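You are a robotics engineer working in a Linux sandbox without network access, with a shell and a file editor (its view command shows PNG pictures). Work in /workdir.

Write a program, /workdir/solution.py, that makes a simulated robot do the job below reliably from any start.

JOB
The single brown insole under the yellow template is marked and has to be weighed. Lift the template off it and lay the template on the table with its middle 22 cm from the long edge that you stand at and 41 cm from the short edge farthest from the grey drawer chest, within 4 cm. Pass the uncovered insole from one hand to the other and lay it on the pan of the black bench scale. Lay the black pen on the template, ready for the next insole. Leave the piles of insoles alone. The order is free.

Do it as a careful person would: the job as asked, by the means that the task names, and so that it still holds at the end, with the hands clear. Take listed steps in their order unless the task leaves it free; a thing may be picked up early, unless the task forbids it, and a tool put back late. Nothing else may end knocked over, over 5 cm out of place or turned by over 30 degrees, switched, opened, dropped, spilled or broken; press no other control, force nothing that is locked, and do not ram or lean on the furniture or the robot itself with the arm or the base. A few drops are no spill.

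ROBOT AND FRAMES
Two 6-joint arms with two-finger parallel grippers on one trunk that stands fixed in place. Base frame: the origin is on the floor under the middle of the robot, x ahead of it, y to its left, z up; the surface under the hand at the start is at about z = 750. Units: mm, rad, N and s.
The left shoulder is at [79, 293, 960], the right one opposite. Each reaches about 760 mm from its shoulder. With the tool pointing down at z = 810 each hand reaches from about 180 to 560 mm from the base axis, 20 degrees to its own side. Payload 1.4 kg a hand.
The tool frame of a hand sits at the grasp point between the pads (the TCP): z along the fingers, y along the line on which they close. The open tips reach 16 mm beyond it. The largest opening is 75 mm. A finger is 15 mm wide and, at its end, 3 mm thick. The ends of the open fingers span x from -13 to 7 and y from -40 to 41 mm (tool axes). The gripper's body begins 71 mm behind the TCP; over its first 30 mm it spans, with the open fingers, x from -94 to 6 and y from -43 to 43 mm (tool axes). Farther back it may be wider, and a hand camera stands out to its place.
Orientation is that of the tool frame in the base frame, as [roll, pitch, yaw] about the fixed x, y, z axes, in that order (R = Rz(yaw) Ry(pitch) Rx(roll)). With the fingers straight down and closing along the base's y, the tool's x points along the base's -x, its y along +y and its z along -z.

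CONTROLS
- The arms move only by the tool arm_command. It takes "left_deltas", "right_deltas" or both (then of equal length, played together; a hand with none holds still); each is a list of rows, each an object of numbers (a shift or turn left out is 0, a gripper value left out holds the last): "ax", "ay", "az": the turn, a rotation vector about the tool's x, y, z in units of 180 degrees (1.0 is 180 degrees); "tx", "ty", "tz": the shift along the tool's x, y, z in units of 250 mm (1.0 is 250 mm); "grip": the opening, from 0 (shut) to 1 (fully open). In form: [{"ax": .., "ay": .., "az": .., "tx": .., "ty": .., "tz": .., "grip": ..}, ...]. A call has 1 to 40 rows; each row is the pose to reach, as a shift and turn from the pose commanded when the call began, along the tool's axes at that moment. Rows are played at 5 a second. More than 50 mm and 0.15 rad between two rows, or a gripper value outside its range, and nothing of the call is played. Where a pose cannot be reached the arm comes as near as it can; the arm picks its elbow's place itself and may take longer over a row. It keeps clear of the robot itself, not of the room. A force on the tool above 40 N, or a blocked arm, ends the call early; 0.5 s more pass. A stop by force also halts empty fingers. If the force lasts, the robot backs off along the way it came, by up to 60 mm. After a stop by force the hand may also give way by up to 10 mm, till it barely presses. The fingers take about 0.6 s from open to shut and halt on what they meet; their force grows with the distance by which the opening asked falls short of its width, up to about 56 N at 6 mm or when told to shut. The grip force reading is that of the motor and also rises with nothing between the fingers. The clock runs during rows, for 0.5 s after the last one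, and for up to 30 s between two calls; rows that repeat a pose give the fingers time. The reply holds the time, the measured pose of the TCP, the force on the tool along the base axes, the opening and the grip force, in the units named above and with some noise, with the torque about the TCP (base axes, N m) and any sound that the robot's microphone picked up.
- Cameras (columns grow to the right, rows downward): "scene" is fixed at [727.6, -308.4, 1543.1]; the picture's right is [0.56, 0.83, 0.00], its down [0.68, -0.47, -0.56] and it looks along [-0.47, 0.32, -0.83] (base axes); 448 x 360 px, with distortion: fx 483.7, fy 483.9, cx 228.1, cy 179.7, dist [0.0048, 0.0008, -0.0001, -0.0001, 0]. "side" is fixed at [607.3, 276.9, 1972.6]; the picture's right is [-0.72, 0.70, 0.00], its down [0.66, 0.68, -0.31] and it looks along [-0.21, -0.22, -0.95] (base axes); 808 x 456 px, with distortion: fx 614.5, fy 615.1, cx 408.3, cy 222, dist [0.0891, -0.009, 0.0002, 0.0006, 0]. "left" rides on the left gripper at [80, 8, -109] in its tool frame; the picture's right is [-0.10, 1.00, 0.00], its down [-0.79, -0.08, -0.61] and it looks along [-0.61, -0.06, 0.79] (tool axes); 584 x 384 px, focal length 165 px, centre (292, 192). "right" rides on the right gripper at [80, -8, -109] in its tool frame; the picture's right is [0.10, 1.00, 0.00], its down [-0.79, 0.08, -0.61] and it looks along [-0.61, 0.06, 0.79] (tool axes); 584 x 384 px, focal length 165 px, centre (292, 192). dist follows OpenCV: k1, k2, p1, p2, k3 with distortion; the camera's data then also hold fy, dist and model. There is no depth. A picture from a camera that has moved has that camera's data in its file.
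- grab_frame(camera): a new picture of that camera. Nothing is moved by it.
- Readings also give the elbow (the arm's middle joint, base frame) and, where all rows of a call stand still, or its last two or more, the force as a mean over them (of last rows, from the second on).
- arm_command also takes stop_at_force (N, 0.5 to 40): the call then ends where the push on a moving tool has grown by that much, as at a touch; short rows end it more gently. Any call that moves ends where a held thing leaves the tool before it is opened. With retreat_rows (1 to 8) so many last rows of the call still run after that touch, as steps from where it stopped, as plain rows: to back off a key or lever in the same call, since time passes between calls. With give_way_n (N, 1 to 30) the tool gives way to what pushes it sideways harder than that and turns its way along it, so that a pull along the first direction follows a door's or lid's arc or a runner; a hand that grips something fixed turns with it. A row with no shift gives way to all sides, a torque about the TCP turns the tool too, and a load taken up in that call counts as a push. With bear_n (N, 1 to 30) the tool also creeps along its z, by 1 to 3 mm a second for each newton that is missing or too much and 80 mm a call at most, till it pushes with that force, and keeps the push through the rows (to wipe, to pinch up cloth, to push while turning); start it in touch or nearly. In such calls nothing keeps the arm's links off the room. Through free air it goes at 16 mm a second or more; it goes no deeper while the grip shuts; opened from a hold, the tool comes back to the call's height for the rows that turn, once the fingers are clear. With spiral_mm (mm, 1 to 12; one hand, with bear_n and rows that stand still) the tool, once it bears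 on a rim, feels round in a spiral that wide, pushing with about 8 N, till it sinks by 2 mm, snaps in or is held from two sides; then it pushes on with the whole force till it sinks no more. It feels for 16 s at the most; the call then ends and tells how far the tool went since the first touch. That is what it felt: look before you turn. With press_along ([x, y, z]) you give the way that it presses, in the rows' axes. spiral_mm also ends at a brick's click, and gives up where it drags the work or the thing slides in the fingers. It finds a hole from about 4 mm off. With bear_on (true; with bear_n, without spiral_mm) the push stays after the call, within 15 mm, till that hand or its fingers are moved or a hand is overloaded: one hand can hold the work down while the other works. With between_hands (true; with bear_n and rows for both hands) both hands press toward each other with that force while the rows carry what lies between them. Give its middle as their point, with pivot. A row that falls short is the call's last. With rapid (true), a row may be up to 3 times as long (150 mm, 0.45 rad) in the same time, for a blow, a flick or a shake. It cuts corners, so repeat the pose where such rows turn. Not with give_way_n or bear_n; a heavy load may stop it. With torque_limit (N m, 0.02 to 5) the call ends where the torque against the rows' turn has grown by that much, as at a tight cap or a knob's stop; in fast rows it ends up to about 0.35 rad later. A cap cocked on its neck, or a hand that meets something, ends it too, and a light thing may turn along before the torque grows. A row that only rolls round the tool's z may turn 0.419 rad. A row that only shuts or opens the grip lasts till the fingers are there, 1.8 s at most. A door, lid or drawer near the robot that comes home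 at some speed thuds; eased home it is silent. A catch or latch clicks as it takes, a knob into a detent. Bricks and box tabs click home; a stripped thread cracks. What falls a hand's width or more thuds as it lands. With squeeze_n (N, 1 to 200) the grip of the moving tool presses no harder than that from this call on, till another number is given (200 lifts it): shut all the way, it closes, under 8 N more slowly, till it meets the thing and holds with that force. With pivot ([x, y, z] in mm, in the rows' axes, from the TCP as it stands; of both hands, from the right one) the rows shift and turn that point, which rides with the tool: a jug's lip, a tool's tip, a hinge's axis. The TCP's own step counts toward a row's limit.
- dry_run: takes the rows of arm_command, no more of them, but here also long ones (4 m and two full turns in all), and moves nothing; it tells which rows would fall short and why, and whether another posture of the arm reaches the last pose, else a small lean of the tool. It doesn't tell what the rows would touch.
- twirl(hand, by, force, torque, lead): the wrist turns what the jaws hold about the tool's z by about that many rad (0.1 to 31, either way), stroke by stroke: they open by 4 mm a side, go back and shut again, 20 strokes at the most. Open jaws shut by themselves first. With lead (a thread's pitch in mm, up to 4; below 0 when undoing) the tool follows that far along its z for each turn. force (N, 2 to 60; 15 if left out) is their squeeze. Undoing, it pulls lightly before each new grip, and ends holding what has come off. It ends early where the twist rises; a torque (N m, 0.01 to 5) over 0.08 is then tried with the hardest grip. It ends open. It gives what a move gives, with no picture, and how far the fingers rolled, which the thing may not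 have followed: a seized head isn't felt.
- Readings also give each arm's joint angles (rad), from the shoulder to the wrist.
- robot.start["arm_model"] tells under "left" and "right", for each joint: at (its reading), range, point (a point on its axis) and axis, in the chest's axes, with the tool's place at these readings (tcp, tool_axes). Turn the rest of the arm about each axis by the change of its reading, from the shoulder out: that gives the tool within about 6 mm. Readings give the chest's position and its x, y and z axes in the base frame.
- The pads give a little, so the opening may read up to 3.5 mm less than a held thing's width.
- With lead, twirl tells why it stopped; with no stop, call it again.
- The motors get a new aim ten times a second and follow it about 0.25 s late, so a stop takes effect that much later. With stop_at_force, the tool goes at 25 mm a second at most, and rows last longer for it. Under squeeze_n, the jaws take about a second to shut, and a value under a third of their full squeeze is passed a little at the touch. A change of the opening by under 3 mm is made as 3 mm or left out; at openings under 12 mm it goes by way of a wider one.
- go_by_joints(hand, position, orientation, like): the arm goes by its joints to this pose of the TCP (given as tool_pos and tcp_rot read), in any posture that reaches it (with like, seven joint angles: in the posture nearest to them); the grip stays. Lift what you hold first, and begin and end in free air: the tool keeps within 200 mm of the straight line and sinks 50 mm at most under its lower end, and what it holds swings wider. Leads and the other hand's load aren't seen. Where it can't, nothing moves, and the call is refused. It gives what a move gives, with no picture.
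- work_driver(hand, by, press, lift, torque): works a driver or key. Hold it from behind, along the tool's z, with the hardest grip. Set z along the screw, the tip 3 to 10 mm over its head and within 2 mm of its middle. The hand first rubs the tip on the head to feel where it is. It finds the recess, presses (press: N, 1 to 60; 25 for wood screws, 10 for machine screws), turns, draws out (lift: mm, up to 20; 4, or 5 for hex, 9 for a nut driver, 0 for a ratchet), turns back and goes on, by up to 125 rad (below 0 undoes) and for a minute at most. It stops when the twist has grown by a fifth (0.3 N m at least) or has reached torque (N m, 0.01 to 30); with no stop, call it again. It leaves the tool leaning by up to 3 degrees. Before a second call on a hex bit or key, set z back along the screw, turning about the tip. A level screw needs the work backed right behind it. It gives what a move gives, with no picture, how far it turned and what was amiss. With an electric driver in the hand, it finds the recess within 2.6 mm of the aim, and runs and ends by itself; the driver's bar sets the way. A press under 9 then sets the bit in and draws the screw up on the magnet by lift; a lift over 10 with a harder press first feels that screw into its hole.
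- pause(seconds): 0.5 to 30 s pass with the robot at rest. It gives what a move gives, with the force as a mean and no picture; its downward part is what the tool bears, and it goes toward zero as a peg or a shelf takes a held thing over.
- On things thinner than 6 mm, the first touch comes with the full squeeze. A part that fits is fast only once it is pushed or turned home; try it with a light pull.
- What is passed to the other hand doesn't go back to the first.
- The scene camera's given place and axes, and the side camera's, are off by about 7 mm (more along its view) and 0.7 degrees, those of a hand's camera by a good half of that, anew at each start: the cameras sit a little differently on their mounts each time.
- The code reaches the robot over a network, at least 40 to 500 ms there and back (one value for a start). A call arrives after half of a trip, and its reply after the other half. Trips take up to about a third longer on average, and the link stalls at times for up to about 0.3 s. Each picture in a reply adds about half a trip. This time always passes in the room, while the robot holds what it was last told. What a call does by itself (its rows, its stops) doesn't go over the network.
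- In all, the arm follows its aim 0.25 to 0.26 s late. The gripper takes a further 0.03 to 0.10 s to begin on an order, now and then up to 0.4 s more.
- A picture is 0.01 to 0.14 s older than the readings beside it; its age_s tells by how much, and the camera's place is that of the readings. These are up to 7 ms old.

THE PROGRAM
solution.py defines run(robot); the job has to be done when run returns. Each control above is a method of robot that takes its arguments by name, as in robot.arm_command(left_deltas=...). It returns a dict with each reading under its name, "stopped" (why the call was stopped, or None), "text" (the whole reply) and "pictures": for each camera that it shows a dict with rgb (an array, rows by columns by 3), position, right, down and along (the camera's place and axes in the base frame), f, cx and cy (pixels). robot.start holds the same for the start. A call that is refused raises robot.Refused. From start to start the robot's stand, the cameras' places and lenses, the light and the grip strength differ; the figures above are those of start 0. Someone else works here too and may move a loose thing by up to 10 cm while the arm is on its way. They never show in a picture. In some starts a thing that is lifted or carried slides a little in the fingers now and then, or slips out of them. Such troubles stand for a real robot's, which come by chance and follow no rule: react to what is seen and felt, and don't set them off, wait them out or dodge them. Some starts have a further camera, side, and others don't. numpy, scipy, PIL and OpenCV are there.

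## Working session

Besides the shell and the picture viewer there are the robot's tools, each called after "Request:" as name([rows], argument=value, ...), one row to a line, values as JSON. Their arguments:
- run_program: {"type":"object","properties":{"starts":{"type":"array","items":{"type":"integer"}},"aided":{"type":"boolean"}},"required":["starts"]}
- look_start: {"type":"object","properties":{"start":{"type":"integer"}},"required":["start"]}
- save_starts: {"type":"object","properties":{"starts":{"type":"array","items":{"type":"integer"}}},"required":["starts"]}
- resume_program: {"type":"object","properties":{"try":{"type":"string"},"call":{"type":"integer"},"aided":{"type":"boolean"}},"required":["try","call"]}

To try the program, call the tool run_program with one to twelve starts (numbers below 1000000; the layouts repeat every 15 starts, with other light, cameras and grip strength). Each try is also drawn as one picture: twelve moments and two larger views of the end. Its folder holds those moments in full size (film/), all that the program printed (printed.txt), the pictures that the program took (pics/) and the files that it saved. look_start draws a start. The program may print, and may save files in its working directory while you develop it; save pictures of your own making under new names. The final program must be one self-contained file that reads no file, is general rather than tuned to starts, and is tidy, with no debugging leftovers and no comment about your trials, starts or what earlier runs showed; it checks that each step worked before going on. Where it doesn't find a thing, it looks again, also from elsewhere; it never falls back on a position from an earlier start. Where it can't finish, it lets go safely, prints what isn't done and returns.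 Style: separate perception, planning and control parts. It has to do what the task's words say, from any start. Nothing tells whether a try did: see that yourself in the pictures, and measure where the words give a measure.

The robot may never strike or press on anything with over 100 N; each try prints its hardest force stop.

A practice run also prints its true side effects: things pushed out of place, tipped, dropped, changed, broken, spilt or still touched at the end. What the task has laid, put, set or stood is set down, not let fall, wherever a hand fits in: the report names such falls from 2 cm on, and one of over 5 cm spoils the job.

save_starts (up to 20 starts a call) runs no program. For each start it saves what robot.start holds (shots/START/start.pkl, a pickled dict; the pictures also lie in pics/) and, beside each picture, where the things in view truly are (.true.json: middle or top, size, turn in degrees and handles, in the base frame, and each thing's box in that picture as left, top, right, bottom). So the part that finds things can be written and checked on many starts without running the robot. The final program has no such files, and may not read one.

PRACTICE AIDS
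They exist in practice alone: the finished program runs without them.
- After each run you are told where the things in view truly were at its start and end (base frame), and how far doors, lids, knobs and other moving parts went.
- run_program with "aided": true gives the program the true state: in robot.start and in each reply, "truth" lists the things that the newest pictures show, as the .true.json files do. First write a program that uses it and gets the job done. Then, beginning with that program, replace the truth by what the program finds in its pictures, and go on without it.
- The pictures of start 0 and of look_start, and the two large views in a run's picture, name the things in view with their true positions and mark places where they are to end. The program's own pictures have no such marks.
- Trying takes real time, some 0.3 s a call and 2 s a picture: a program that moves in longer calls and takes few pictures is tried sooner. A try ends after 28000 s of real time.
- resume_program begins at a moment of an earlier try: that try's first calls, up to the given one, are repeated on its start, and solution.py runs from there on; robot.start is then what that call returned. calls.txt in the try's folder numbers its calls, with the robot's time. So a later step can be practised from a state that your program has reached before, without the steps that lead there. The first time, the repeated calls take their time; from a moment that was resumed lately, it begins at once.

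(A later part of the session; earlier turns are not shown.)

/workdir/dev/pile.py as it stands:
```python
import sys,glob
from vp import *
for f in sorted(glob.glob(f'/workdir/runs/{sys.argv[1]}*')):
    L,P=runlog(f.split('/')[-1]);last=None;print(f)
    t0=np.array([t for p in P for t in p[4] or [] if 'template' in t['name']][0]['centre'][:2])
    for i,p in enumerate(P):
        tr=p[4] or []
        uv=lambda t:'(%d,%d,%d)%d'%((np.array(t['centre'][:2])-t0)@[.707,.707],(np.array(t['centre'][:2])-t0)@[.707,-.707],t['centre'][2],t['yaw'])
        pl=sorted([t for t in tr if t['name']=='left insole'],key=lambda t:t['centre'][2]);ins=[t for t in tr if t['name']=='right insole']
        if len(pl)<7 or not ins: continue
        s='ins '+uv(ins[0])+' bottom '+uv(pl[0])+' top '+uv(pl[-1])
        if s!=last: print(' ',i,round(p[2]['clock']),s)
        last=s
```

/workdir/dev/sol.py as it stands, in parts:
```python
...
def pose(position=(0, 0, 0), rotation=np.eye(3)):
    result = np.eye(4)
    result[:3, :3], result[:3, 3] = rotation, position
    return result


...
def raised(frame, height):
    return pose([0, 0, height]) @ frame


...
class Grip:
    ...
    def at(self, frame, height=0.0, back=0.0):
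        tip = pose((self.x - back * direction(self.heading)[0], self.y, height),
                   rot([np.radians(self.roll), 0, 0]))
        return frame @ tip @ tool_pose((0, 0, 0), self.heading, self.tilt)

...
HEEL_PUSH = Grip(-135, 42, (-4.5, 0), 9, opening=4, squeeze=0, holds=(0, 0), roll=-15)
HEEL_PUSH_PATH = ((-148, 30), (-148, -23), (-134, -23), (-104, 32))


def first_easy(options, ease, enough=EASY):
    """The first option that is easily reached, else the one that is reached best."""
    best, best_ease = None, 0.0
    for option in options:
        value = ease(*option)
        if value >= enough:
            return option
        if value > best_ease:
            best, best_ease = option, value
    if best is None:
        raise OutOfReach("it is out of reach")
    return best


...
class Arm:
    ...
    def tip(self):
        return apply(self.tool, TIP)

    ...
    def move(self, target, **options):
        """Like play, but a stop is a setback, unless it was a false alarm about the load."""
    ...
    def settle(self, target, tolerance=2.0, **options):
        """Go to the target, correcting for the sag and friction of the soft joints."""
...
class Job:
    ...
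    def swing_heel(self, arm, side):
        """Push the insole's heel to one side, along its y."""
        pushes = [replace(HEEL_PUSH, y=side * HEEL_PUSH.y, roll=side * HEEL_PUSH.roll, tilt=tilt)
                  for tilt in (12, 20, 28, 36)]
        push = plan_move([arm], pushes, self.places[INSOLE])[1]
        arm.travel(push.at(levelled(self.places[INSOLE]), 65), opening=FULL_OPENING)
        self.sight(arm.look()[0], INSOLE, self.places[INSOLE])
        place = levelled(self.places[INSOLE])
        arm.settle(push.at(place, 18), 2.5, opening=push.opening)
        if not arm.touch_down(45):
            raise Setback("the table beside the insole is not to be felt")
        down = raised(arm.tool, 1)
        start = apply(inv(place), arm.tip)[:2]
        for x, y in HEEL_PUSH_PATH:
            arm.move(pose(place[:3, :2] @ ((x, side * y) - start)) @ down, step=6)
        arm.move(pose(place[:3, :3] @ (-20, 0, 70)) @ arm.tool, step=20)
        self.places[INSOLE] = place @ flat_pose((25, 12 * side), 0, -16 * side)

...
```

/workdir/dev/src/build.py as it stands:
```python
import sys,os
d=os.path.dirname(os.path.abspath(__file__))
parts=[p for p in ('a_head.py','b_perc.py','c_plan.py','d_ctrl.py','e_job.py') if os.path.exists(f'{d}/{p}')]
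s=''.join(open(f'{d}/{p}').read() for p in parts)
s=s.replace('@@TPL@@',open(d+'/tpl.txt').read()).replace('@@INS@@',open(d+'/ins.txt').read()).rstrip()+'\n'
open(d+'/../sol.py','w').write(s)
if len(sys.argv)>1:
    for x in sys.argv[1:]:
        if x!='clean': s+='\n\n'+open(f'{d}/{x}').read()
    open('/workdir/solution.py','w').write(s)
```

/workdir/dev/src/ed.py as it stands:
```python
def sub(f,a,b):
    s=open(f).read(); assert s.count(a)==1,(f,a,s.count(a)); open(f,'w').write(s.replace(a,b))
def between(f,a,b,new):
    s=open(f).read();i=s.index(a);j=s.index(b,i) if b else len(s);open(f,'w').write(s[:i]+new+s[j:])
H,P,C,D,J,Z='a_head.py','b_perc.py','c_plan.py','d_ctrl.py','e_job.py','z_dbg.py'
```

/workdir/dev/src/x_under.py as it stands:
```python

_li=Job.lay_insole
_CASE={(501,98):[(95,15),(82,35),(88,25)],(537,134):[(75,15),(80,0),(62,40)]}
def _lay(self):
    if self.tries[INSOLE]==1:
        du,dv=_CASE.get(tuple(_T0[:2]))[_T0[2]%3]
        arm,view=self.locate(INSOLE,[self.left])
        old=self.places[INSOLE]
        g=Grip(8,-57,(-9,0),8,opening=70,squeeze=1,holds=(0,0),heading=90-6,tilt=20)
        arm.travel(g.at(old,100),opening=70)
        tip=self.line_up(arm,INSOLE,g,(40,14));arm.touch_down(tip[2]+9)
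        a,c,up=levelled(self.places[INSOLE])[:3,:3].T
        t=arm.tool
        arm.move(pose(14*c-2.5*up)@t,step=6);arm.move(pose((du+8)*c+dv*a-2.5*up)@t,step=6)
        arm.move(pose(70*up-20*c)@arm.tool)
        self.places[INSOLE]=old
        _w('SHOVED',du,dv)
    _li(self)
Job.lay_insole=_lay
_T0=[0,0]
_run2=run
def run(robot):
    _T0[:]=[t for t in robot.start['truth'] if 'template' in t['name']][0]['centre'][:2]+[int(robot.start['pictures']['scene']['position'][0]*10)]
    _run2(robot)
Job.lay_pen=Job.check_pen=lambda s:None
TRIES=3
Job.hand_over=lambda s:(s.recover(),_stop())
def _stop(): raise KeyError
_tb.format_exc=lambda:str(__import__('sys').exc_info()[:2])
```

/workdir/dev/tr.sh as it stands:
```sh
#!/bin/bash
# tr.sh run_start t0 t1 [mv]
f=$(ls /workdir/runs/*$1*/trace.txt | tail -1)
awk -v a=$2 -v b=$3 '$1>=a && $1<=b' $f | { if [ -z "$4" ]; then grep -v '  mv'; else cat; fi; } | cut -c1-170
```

```bash
cd /workdir; bash dev/tr.sh 021_start9 98 160 1 | cut -c1-170 | grep -v search | head -90
```

```text
  98.4     mv l [570.3 180.3 886.1] err [-1.5  0.2 11.1] F [-12.7   2.2  -3.5] o 75.1 0.1   
  98.4   mount 0.85 [ 0.8 -4.1  0.4]
  98.4   fit 20 insole 0.95 w1.00 [594.6 161.3 757. ] [  0.1  -3.1 -45.1]
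  98.4 plan left -77 0.0 42 [594.6 161.3 757. ] [  0.    0.  -45.1]
  98.4 crowd 0.46 0.00 1.0
  98.4 == swing_heel
  98.4 plan left -135 0.0 12 [594.6 161.3 757. ] [  0.    0.  -45.1]
 100.6     mv l [470.5 226.2 837.5] err [ 1.  -1.   2.5] F [ 4.4 -0.2 -0.8] o 75.1 0.1   
 101.6     mv l [472.9 225.7 832.6] err [ 3.1 -1.4 10.6] F [ 2.1 -1.5  1.1] o 75.1 0.1   
 101.6   fit 21 insole 0.98 w1.00 [593.  163.8 761.4] [  0.2  -3.1 -45.2]
 103.9     mv l [471.4 228.  791.8] err [ 2.9 -1.9 12.4] F [ 3.8 -2.5  0.4] o 32.9 0.0   
 104.9     mv l [466.2 229.2 777.3] err [ 1.1 -2.7 10.3] F [-0.3  0.4  1.5] o 4.1 0.1   
 105.9     mv l [467.3 230.6 777.8] err [ 0.3 -2.3  8.7] F [ 0.4 -1.1  0.3] o 4.1 0.0   
 106.8     mv l [468.3 230.4 777.7] err [ 1.2 -2.5 11.1] F [ 0.1 -0.6  0.6] o 4.1 0.1   
 107.8     mv l [469.5 230.8 776.9] err [ 2.4 -2.  12.8] F [ 2.3 -1.3  0.8] o 4.1 0.1   
 108.8     mv l [470.3 230.1 775.2] err [ 3.1 -2.7 13.6] F [-0.1  0.1  1.5] o 4.1 0.1   
 109.8     mv l [470.4 230.  772.6] err [ 3.3 -2.8 13.5] F [-1.6 -0.3  1.9] o 4.1 0.0   
 110.8     mv l [471.2 230.7 770.4] err [ 4.  -2.1 13.8] F [0.2 0.3 2.4] o 4.1 0.0   
 111.7     mv l [471.2 231.1 767.4] err [ 4.1 -1.7 13.3] F [ 0.3 -0.2  1.7] o 4.1 0.0   
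 112.7     mv l [471.8 231.5 765.7] err [ 4.6 -1.3 14.1] F [ 1.  -1.1  1.9] o 4.1 0.0   
 113.7     mv l [470.6 231.6 762.4] err [ 3.5 -1.2 13.3] F [-2.1 -0.9  3.2] o 4.1 0.1   
 114.7     mv l [470.2 232.  759.3] err [ 3.1 -0.9 12.7] F [-3.3  0.4  2. ] o 4.1 0.0   
 115.7     mv l [470.4 232.  756.8] err [ 3.3 -0.8 12.7] F [-1.3  0.   1.9] o 4.1 0.1   
 116.7     mv l [470.5 232.3 754.5] err [ 3.4 -0.6 12.9] F [-0.9  0.2  1.5] o 4.1 0.0   
 117.6     mv l [471.  231.6 752.9] err [ 3.9 -1.2 13.8] F [ 0.7 -0.3  1.2] o 4.1 0.1   
 118.6     mv l [471.1 231.6 751.9] err [ 4.  -1.2 15.3] F [ 0.2 -0.6  3.5] o 3.8 0.1   
 119.5     mv l [471.1 231.8 751.5] err [ 4.  -1.  17.4] F [-0.4 -0.7  5.5] o 4.1 0.1   
 120.5     mv l [471.2 231.9 751.4] err [ 4.1 -0.9 19.8] F [-3.2  0.4  5.5] o 4.1 0.0   
 120.5 touch True [471.2 231.9 751.4]
 122.3     mv l [466.8 245.3 753.9] err [-0.7 -2.3  1.5] F [ 3.5 -1.6 -1.8] o 4.1 0.0   
 124.9     mv l [506.7 283.7 763.9] err [ 1.1 -1.4 11.4] F [-4.1  0.5  0.9] o 4.1 0.1   
 126.2     mv l [517.6 277.7 764.7] err [ 2.2  2.6 12.2] F [-5.8  0.5  1.8] o 4.1 0.0   
 129.2     mv l [503.2 213.5 762.9] err [ 5.6 -1.4 10.5] F [0.5 0.8 0.2] o 4.1 0.0   
 131.0     mv l [488.1 227.  833.6] err [-1.  -0.8  0.6] F [ 1.7 -1.9 -2. ] o 4.1 0.1   
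 132.0     mv l [485.4 226.6 860.7] err [-2.8 -0.4  0.7] F [-0.5 -0.1 -2.7] o 4.1 0.1   
 133.6     mv l [576.  152.1 888.9] err [-0.4 -0.1 13.9] F [-1.2 -1.4 -0.1] o 74.8 0.0   
 133.6   mount 0.82 [ 0.8 -4.2  0.5]
 133.6   fit 22 insole 0.96 w1.00 [596.3 160.6 758.6] [ -0.2  -2.8 -44.7]
 133.6 plan left -77 0.0 42 [596.3 160.6 758.6] [  0.    0.  -44.7]
 133.6 crowd 0.49 0.00 1.0
 133.6 == swing_heel
 133.6 plan left -135 0.0 12 [596.3 160.6 758.6] [  0.    0.  -44.7]
 135.9     mv l [471.1 226.4 840.6] err [0.3 0.9 5.7] F [ 3.7 -1.5  0.4] o 74.8 0.0   
 136.9     mv l [472.4 226.  835.5] err [ 1.4  0.5 11.8] F [ 5.5 -0.9  0.6] o 74.8 0.0   
 136.9   fit 23 insole 0.99 w1.00 [593.  163.5 761.6] [  0.1  -3.  -45.2]
 139.2     mv l [471.8 228.8 793.1] err [ 3.2 -0.8 13.4] F [ 2.6 -1.4  0.8] o 32.9 0.0   
 140.2     mv l [464.8 230.4 776.5] err [ 0.1 -0.2 10.3] F [-4.   0.2  1.5] o 3.8 0.0   
 141.1     mv l [467.2 229.7 777.2] err [-0.8 -0.1  7.8] F [-0.6  0.2  0. ] o 3.8 0.0   
 142.1     mv l [467.3 229.9 777.4] err [-1.6  0.1  5.5] F [-2.8  0.   0.1] o 3.8 0.0   
 143.1     mv l [467.4 230.  777.3] err [-1.5  0.2  7.9] F [-2.9  0.7  0.5] o 3.8 0.2   
 144.0     mv l [467.9 229.4 775.7] err [-1.  -0.4  8.8] F [-6.2  2.6  1.1] o 3.8 0.0   
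 145.0     mv l [468.3 229.5 774.5] err [-0.6 -0.3 10.1] F [-2.8  0.   1.4] o 3.8 0.1   
 146.0     mv l [468.6 229.6 772.5] err [-0.3 -0.2 10.6] F [-2.7  0.5  2.2] o 3.8 0.1   
 147.0     mv l [468.5 228.9 769.9] err [-0.4 -0.9 10.5] F [-1.7 -0.4  2.9] o 3.8 0.1   
 148.0     mv l [469.5 228.5 767.9] err [ 0.6 -1.3 11. ] F [1.5 0.2 0.1] o 3.8 0.0   
 148.9     mv l [470.8 228.8 765.9] err [ 1.9 -1.  11.5] F [-2.3  0.7  1.1] o 3.8 0.1   
 149.9     mv l [471.1 228.5 763.7] err [ 2.2 -1.2 11.8] F [-0.8  0.1  1.4] o 3.8 0.0   
 150.9     mv l [472.6 228.7 762.4] err [ 3.6 -1.  13. ] F [-1.4 -0.4  2.1] o 3.8 0.1   
 151.9     mv l [472.8 228.6 759.6] err [ 3.8 -1.1 12.7] F [ 0.6 -0.6  2. ] o 3.8 0.0   
 152.8     mv l [473.1 228.5 758.1] err [ 4.1 -1.2 13.7] F [-1.3 -1.   1.8] o 3.8 0.0   
 153.8     mv l [473.6 228.5 754.7] err [ 4.6 -1.2 12.8] F [ 0.4 -0.3  1.6] o 3.8 0.1   
 154.8     mv l [473.7 228.4 751.9] err [ 4.7 -1.3 12.5] F [-0.1 -0.5  2.5] o 3.8 0.1   
 155.8     mv l [473.7 228.4 751.6] err [ 4.7 -1.3 14.7] F [-1.3 -0.1  4.2] o 3.8 0.0   
 156.8     mv l [473.7 228.2 751.4] err [ 4.7 -1.5 17. ] F [-0.4 -0.6  5.2] o 3.8 0.0   
 156.8 touch True [473.7 228.2 751.4]
 158.6     mv l [468.3 245.1 754.6] err [ 0.7 -2.   2.3] F [ 5.3 -1.3 -2.1] o 3.8 0.0   
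```

```bash
cd /workdir/dev/src; python3 - <<'E'
from ed import *
between(J,'        down = raised(arm.tool, 1)','        arm.move(pose(place[:3, :3] @ (-20','''        height = arm.tip[2] + 2 - place[2, 3]
        for x, y in HEEL_PUSH_PATH:
            arm.settle(replace(push, x=x, y=side * y).at(place, height), 4, step=6)
''')
between(C,'HEEL_PUSH_PATH =','\n\n\ndef first_easy','HEEL_PUSH_PATH = ((-148, 30), (-148, -23), (-134, -23), (-124, -5), (-114, 14), (-104, 32))')
E
python3 build.py z_dbg.py x_under.py
```

```text
(no output)
```

Request:
run_program(starts=[9,24,15], aided=true)

```text
start 9: the program ran to its end; ended at 206 s after 175 calls; force stops 0; side effects: none; picture: runs/022_start9/film.png
truly, at the start (base frame, mm): left marking template middle [537.0, 134.0, 759.0], turned -45.0 degrees; table marking spot top [516.0, -49.0, 750.0], turned -135.0 degrees; right insole middle [545.0, 135.0, 756.0], turned -45.0 degrees; bench scale pan top [416.0, -190.0, 768.0], turned -135.0 degrees; pen middle [341.0, 24.0, 755.0], turned -108.0 degrees; bench scale tare button middle [303.0, -155.0, 769.0], slid to -0.0 (shut 0.0, open 2.0); bench scale middle [403.0, -177.0, 759.0], turned -135.0 degrees; paper slip middle [576.0, -237.0, 751.0], its own corners [[568.0, -193.0, 750.0], [532.0, -228.0, 750.0], [585.0, -281.0, 750.0], [620.0, -245.0, 750.0]], 100% lying open; marked left insole middle [308.0, -444.0, 805.0], turned 136.0 degrees; marked left insole middle [308.0, -454.0, 818.0], turned 132.0 degrees; marked left insole middle [324.0, -432.0, 768.0], turned 137.0 degrees; marked left insole middle [318.0, -447.0, 793.0], turned 136.0 degrees; marked left insole middle [311.0, -460.0, 824.0], turned 131.0 degrees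; marked left insole middle [321.0, -452.0, 799.0], turned 135.0 degrees; marked left insole middle [314.0, -457.0, 812.0], turned 132.0 degrees; marked left insole middle [327.0, -450.0, 787.0], turned 138.0 degrees
truly, at the end (base frame, mm): left marking template middle [514.0, -11.0, 755.0], turned -46.0 degrees; table marking spot top [516.0, -49.0, 750.0], turned -135.0 degrees; right insole middle [569.0, 82.0, 756.0], turned -31.0 degrees; bench scale pan top [416.0, -190.0, 768.0], turned -135.0 degrees; pen middle [341.0, 24.0, 755.0], turned -108.0 degrees; marked left insole middle [311.0, -460.0, 824.0], turned 131.0 degrees; marked left insole middle [308.0, -454.0, 818.0], turned 132.0 degrees; marked left insole middle [314.0, -457.0, 812.0], turned 132.0 degrees; marked left insole middle [308.0, -444.0, 805.0], turned 136.0 degrees; marked left insole middle [321.0, -452.0, 799.0], turned 135.0 degrees; marked left insole middle [318.0, -447.0, 793.0], turned 136.0 degrees; marked left insole middle [327.0, -450.0, 787.0], turned 138.0 degrees; marked left insole middle [335.0, -449.0, 781.0], turned 138.0 degrees; marked left insole middle [330.0, -446.0, 775.0], turned 136.0 degrees; marked left insole middle [324.0, -432.0, 768.0], turned 137.0 degrees; marked left insole middle [335.0, -441.0, 761.0], turned 142.0 degrees
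truly, parts that move: bench scale tare button slides from 0 (shut) to 2 (open) mm: -0 at the start, -0 to -0 on the way, -0 at the end
Done: laying the template at its place on the table
NOT done: passing the insole from hand to hand onto the scale
NOT done: laying the pen on the template
(<class 'KeyError'>, KeyError())

start 24: the program ran to its end; ended at 254 s after 193 calls; force stops 0; side effects: none; picture: runs/022_start24/film.png
truly, at the start (base frame, mm): left marking template middle [537.0, 134.0, 759.0], turned -45.0 degrees; table marking spot top [516.0, -49.0, 750.0], turned -135.0 degrees; right insole middle [545.0, 135.0, 756.0], turned -45.0 degrees; bench scale pan top [416.0, -189.0, 768.0], turned -135.0 degrees; pen middle [341.0, 24.0, 755.0], turned -108.0 degrees; bench scale tare button middle [303.0, -155.0, 769.0], slid to -0.0 (shut 0.0, open 2.0); bench scale middle [403.0, -177.0, 759.0], turned -135.0 degrees; marked left insole middle [308.0, -443.0, 805.0], turned 136.0 degrees; marked left insole middle [309.0, -454.0, 818.0], turned 132.0 degrees; marked left insole middle [311.0, -460.0, 824.0], turned 131.0 degrees; marked left insole middle [314.0, -457.0, 812.0], turned 132.0 degrees; marked left insole middle [319.0, -447.0, 793.0], turned 136.0 degrees; marked left insole middle [321.0, -452.0, 799.0], turned 135.0 degrees; marked left insole middle [324.0, -432.0, 768.0], turned 137.0 degrees; marked left insole middle [327.0, -450.0, 787.0], turned 138.0 degrees; marked left insole middle [335.0, -449.0, 781.0], turned 138.0 degrees
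truly, at the end (base frame, mm): left marking template middle [513.0, -9.0, 755.0], turned -45.0 degrees; table marking spot top [516.0, -49.0, 750.0], turned -135.0 degrees; right insole middle [568.0, 91.0, 756.0], turned -43.0 degrees; bench scale pan top [416.0, -189.0, 768.0], turned -135.0 degrees; pen middle [341.0, 24.0, 755.0], turned -108.0 degrees; marked left insole middle [311.0, -460.0, 824.0], turned 131.0 degrees; marked left insole middle [309.0, -454.0, 818.0], turned 132.0 degrees; marked left insole middle [314.0, -457.0, 812.0], turned 132.0 degrees; marked left insole middle [308.0, -443.0, 805.0], turned 136.0 degrees; marked left insole middle [321.0, -452.0, 799.0], turned 135.0 degrees; marked left insole middle [319.0, -447.0, 793.0], turned 136.0 degrees; marked left insole middle [327.0, -450.0, 787.0], turned 138.0 degrees; marked left insole middle [335.0, -449.0, 781.0], turned 138.0 degrees; marked left insole middle [330.0, -446.0, 775.0], turned 136.0 degrees; marked left insole middle [324.0, -432.0, 768.0], turned 137.0 degrees; marked left insole middle [336.0, -441.0, 761.0], turned 142.0 degrees
truly, parts that move: bench scale tare button slides from 0 (shut) to 2 (open) mm: -0 at the start, -0 to -0 on the way, -0 at the end
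Done: laying the template at its place on the table
NOT done: passing the insole from hand to hand onto the scale
NOT done: laying the pen on the template
(<class 'KeyError'>, KeyError())

start 15: the program ran to its end; ended at 50 s after 50 calls; force stops 0; side effects: none; picture: runs/022_start15/film.png
truly, at the start (base frame, mm): left marking template middle [501.0, 99.0, 759.0], turned -45.0 degrees; table marking spot top [481.0, -85.0, 750.0], turned -135.0 degrees; right insole middle [510.0, 100.0, 756.0], turned -45.0 degrees; bench scale pan top [380.0, -225.0, 768.0], turned -135.0 degrees; pen middle [305.0, -11.0, 755.0], turned -108.0 degrees; bench scale tare button middle [268.0, -190.0, 769.0], slid to -0.0 (shut 0.0, open 2.0); bench scale middle [368.0, -212.0, 759.0], turned -135.0 degrees; paper slip middle [541.0, -272.0, 751.0], its own corners [[532.0, -228.0, 750.0], [497.0, -264.0, 750.0], [549.0, -316.0, 750.0], [585.0, -281.0, 750.0]], 100% lying open; wedge insole middle [643.0, -206.0, 835.0], turned -148.0 degrees; wedge insole middle [645.0, -216.0, 842.0], turned -148.0 degrees; wedge insole middle [636.0, -194.0, 812.0], turned -147.0 degrees; wedge insole middle [642.0, -209.0, 828.0], turned -145.0 degrees; wedge insole middle [642.0, -198.0, 820.0], turned -146.0 degrees; wedge insole middle [653.0, -229.0, 849.0], turned -150.0 degrees; wedge insole middle [632.0, -182.0, 790.0], turned -145.0 degrees; wedge insole middle [640.0, -194.0, 805.0], turned -143.0 degrees
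truly, at the end (base frame, mm): left marking template middle [469.0, -39.0, 755.0], turned -45.0 degrees; table marking spot top [481.0, -85.0, 750.0], turned -135.0 degrees; right insole middle [511.0, 99.0, 756.0], turned -45.0 degrees; bench scale pan top [380.0, -225.0, 768.0], turned -135.0 degrees; pen middle [305.0, -11.0, 755.0], turned -108.0 degrees; marked left insole middle [275.0, -495.0, 824.0], turned 131.0 degrees; marked left insole middle [273.0, -489.0, 818.0], turned 132.0 degrees; marked left insole middle [279.0, -492.0, 812.0], turned 132.0 degrees; marked left insole middle [273.0, -479.0, 805.0], turned 136.0 degrees; marked left insole middle [285.0, -487.0, 799.0], turned 135.0 degrees; marked left insole middle [283.0, -482.0, 793.0], turned 136.0 degrees; marked left insole middle [292.0, -486.0, 787.0], turned 138.0 degrees; marked left insole middle [300.0, -485.0, 781.0], turned 138.0 degrees; marked left insole middle [294.0, -482.0, 775.0], turned 136.0 degrees; marked left insole middle [289.0, -467.0, 768.0], turned 137.0 degrees; marked left insole middle [300.0, -476.0, 761.0], turned 142.0 degrees
truly, parts that move: bench scale tare button slides from 0 (shut) to 2 (open) mm: -0 at the start, -0 to -0 on the way, -0 at the end
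Done: laying the template at its place on the table
NOT done: passing the insole from hand to hand onto the scale
NOT done: laying the pen on the template
(<class 'TypeError'>, TypeError("'NoneType' object is not subscriptable"))
```

```bash
cd /workdir; python3 dev/pile.py 022 | cut -c1-400 | head -80; for s in 9 24; do echo == $s; grep -E "SHOVED|crowd|== (swing|lift|hand)|PRINT Set|touch" runs/022_start$s/trace.txt | awk '/SHOVED/{f=1} f' | cut -c1-110; done; awk '/swing_heel/{f=1} f&&/touch/{g=1} g{print; n++} n>16{exit}' runs/022_start9/trace.txt | cut -c1-120
```

```text
/workdir/runs/022_start15
  4 11 ins (7,5,756)-45 bottom (210,-19,755)-52 top (147,8,791)-45
  9 26 ins (6,6,755)-45 bottom (210,-19,755)-52 top (147,8,791)-45
  10 31 ins (7,7,756)-45 bottom (210,-19,755)-52 top (147,8,791)-45
/workdir/runs/022_start24
  9 36 ins (6,4,755)-45 bottom (210,-19,755)-52 top (146,7,791)-45
  20 115 ins (74,19,756)-55 bottom (210,-19,755)-52 top (146,7,791)-45
  22 190 ins (55,51,756)-44 bottom (210,-19,755)-52 top (151,7,791)-48
/workdir/runs/022_start9
  20 109 ins (66,14,756)-48 bottom (210,-19,755)-52 top (146,7,791)-45
  22 148 ins (50,44,756)-30 bottom (210,-19,755)-52 top (146,7,791)-45
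== 9
  91.8 SHOVED 62 40
 109.3 crowd 0.94 0.00 1.0
 109.3 == swing_heel
 128.8 touch True [476.6 235.8 751.6]
 156.7 crowd 0.00 0.00 0
 156.7 crowd 0.47 0.00 1.0
 156.7 == lift
 175.6 touch True [535.2 173.4 756.6]
 196.8 touch True [499.8 112.9 757.4]
== 24
  95.8 SHOVED 75 15
 115.1 crowd 0.78 0.00 1.0
 115.1 == swing_heel
 150.4 touch True [497.7 254.4 751.5]
 190.4 crowd 0.00 0.00 0
 190.4 crowd 0.38 0.00 1.0
 190.4 == lift
 211.7 touch True [555.4 185.8 756.2]
 242.1 touch True [509.8 136.3 756.6]
 128.8 touch True [476.6 235.8 751.6]
 130.2     mv l [477.5 239.1 752.2] err [  2.6 -13.1  10. ] F [ 1.5 -5.1  4.3] o 4.3 1.1   
 131.6     mv l [478.6 252.3 752.2] err [  5.8 -14.1   8.6] F [ 4.6 -3.6  2.5] o 4.3 0.8   
 134.2     mv l [505.8 302.6 751. ] err [-2.1 -2.   5.9] F [-6.5  0.   1.1] o 4.1 0.0   
 135.6     mv l [513.1 295.  752.7] err [-2.7  2.5  4.9] F [-6.3  1.9  1.2] o 4.1 0.0   
 136.5     mv l [513.3 291.1 752.3] err [-3.   3.4  3.5] F [-2.7  0.9  0.9] o 4.1 0.1   
 137.9     mv l [524.5 279.8 755.2] err [-2.1  3.4  5.1] F [-6.   1.2  1.7] o 4.1 0.0   
 139.5     mv l [520.3 259.7 753.8] err [0.9 3.  5.4] F [1.7 1.  1.5] o 4.1 0.0   
 141.1     mv l [513.8 242.4 753.6] err [4.3 5.2 5.4] F [ 8.1 -0.4 -0.4] o 4.1 0.0   
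 142.0     mv l [511.2 240.7 752.5] err [5.  5.9 4.2] F [ 2.4 -0.1 -1.1] o 4.1 0.0   
 143.6     mv l [503.1 220.  752.7] err [4.  5.7 3.3] F [3.4 0.6 0.7] o 4.1 0.1   
 145.2     mv l [486.6 235.  818.6] err [-2.3  0.5 -4. ] F [ 3.  -0.3 -2.9] o 4.1 0.1   
 146.4     mv l [483.6 236.  855.2] err [-2.7  0.9 -4.8] F [-3.9  0.8 -2.6] o 4.1 0.0   
 147.9     mv l [587.2 156.6 885.3] err [ 5.2  0.9 10.3] F [-6.2  2.3  0. ] o 74.8 0.1   
 147.9   mount 0.88 [ 0.8 -4.1  0.6]
 147.9   search 22 insole 0.58 [629.5 110.5] 141; 0.44 [695.5  72.5] -21; 0.43 [591.5 144.5] -33;
 147.9   fit 22 insole 0.52 w1.00 [631.5 107.1 740.3] [-22.9  17.3 143.5]
```

```bash
cd /workdir; bash dev/tr.sh 022_start9 146 158 | cut -c1-170
```

```text
 147.9   mount 0.88 [ 0.8 -4.1  0.6]
 147.9   search 22 insole 0.58 [629.5 110.5] 141; 0.44 [695.5  72.5] -21; 0.43 [591.5 144.5] -33;
 147.9   fit 22 insole 0.52 w1.00 [631.5 107.1 740.3] [-22.9  17.3 143.5]
 147.9   fit 22 insole 0.95 w1.00 [633.4 124.1 783.4] [  0.2  -7.1 -28.8]
 147.9   fit 22 insole 0.95 w1.00 [633.4 124.1 783.4] [  0.2  -7.1 -28.8]
 147.9   fit 22 insole 0.95 w1.00 [633.4 124.1 783.4] [  0.2  -7.1 -28.8]
 151.8   search 23 insole 0.84 [606. 128.] -30; 0.46 [666. 296.] 138; 0.45 [562. 154.] -33;
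 151.8   search 24 insole 0.78 [594. 162.] -30; 0.47 [550. 186.] -39;
 156.7   mount 0.68 [ 1.1 -4.3  0.2]
 156.7   search 25 insole 0.70 [622. 120.] -30; 0.42 [578. 144.] -33;
 156.7   fit 25 insole 0.98 w1.00 [608.9 128.  758.7] [ -1.4  -2.9 -29.2]
 156.7 plan left -77 0.0 42 [608.9 128.  758.7] [  0.    0.  -29.2]
 156.7 crowd 0.00 0.00 0
 156.7 crowd 0.47 0.00 1.0
 156.7 == lift
```

```bash
cd /workdir/dev/src; python3 build.py z_dbg.py; cat ../sumr.py
```

```text
import sys,glob,re
for d in sorted(glob.glob(f'/workdir/runs/{sys.argv[1]}_start*')):
    L=open(d+'/trace.txt').read().split('\n');o=d.split('_start')[1]+':'
    for i,l in enumerate(L):
        if '== seize' in l: o+=' '+re.sub(r'\s+',' ',L[i-1].split('follow')[1]).replace('template','T').replace('insole','I').replace('pen','P').strip()
        if ' goal ' in l: o+=' G'+l.split('goal')[1].split(']')[0][:13]+']'
    print(o)
    for l in L:
        if 'PRINT Setback' in l or 'stopped' in l or 'OOR' in l or 'sound' in l: print('     ',l[:7],l[7:].split('Setback in')[-1][-150:])
```

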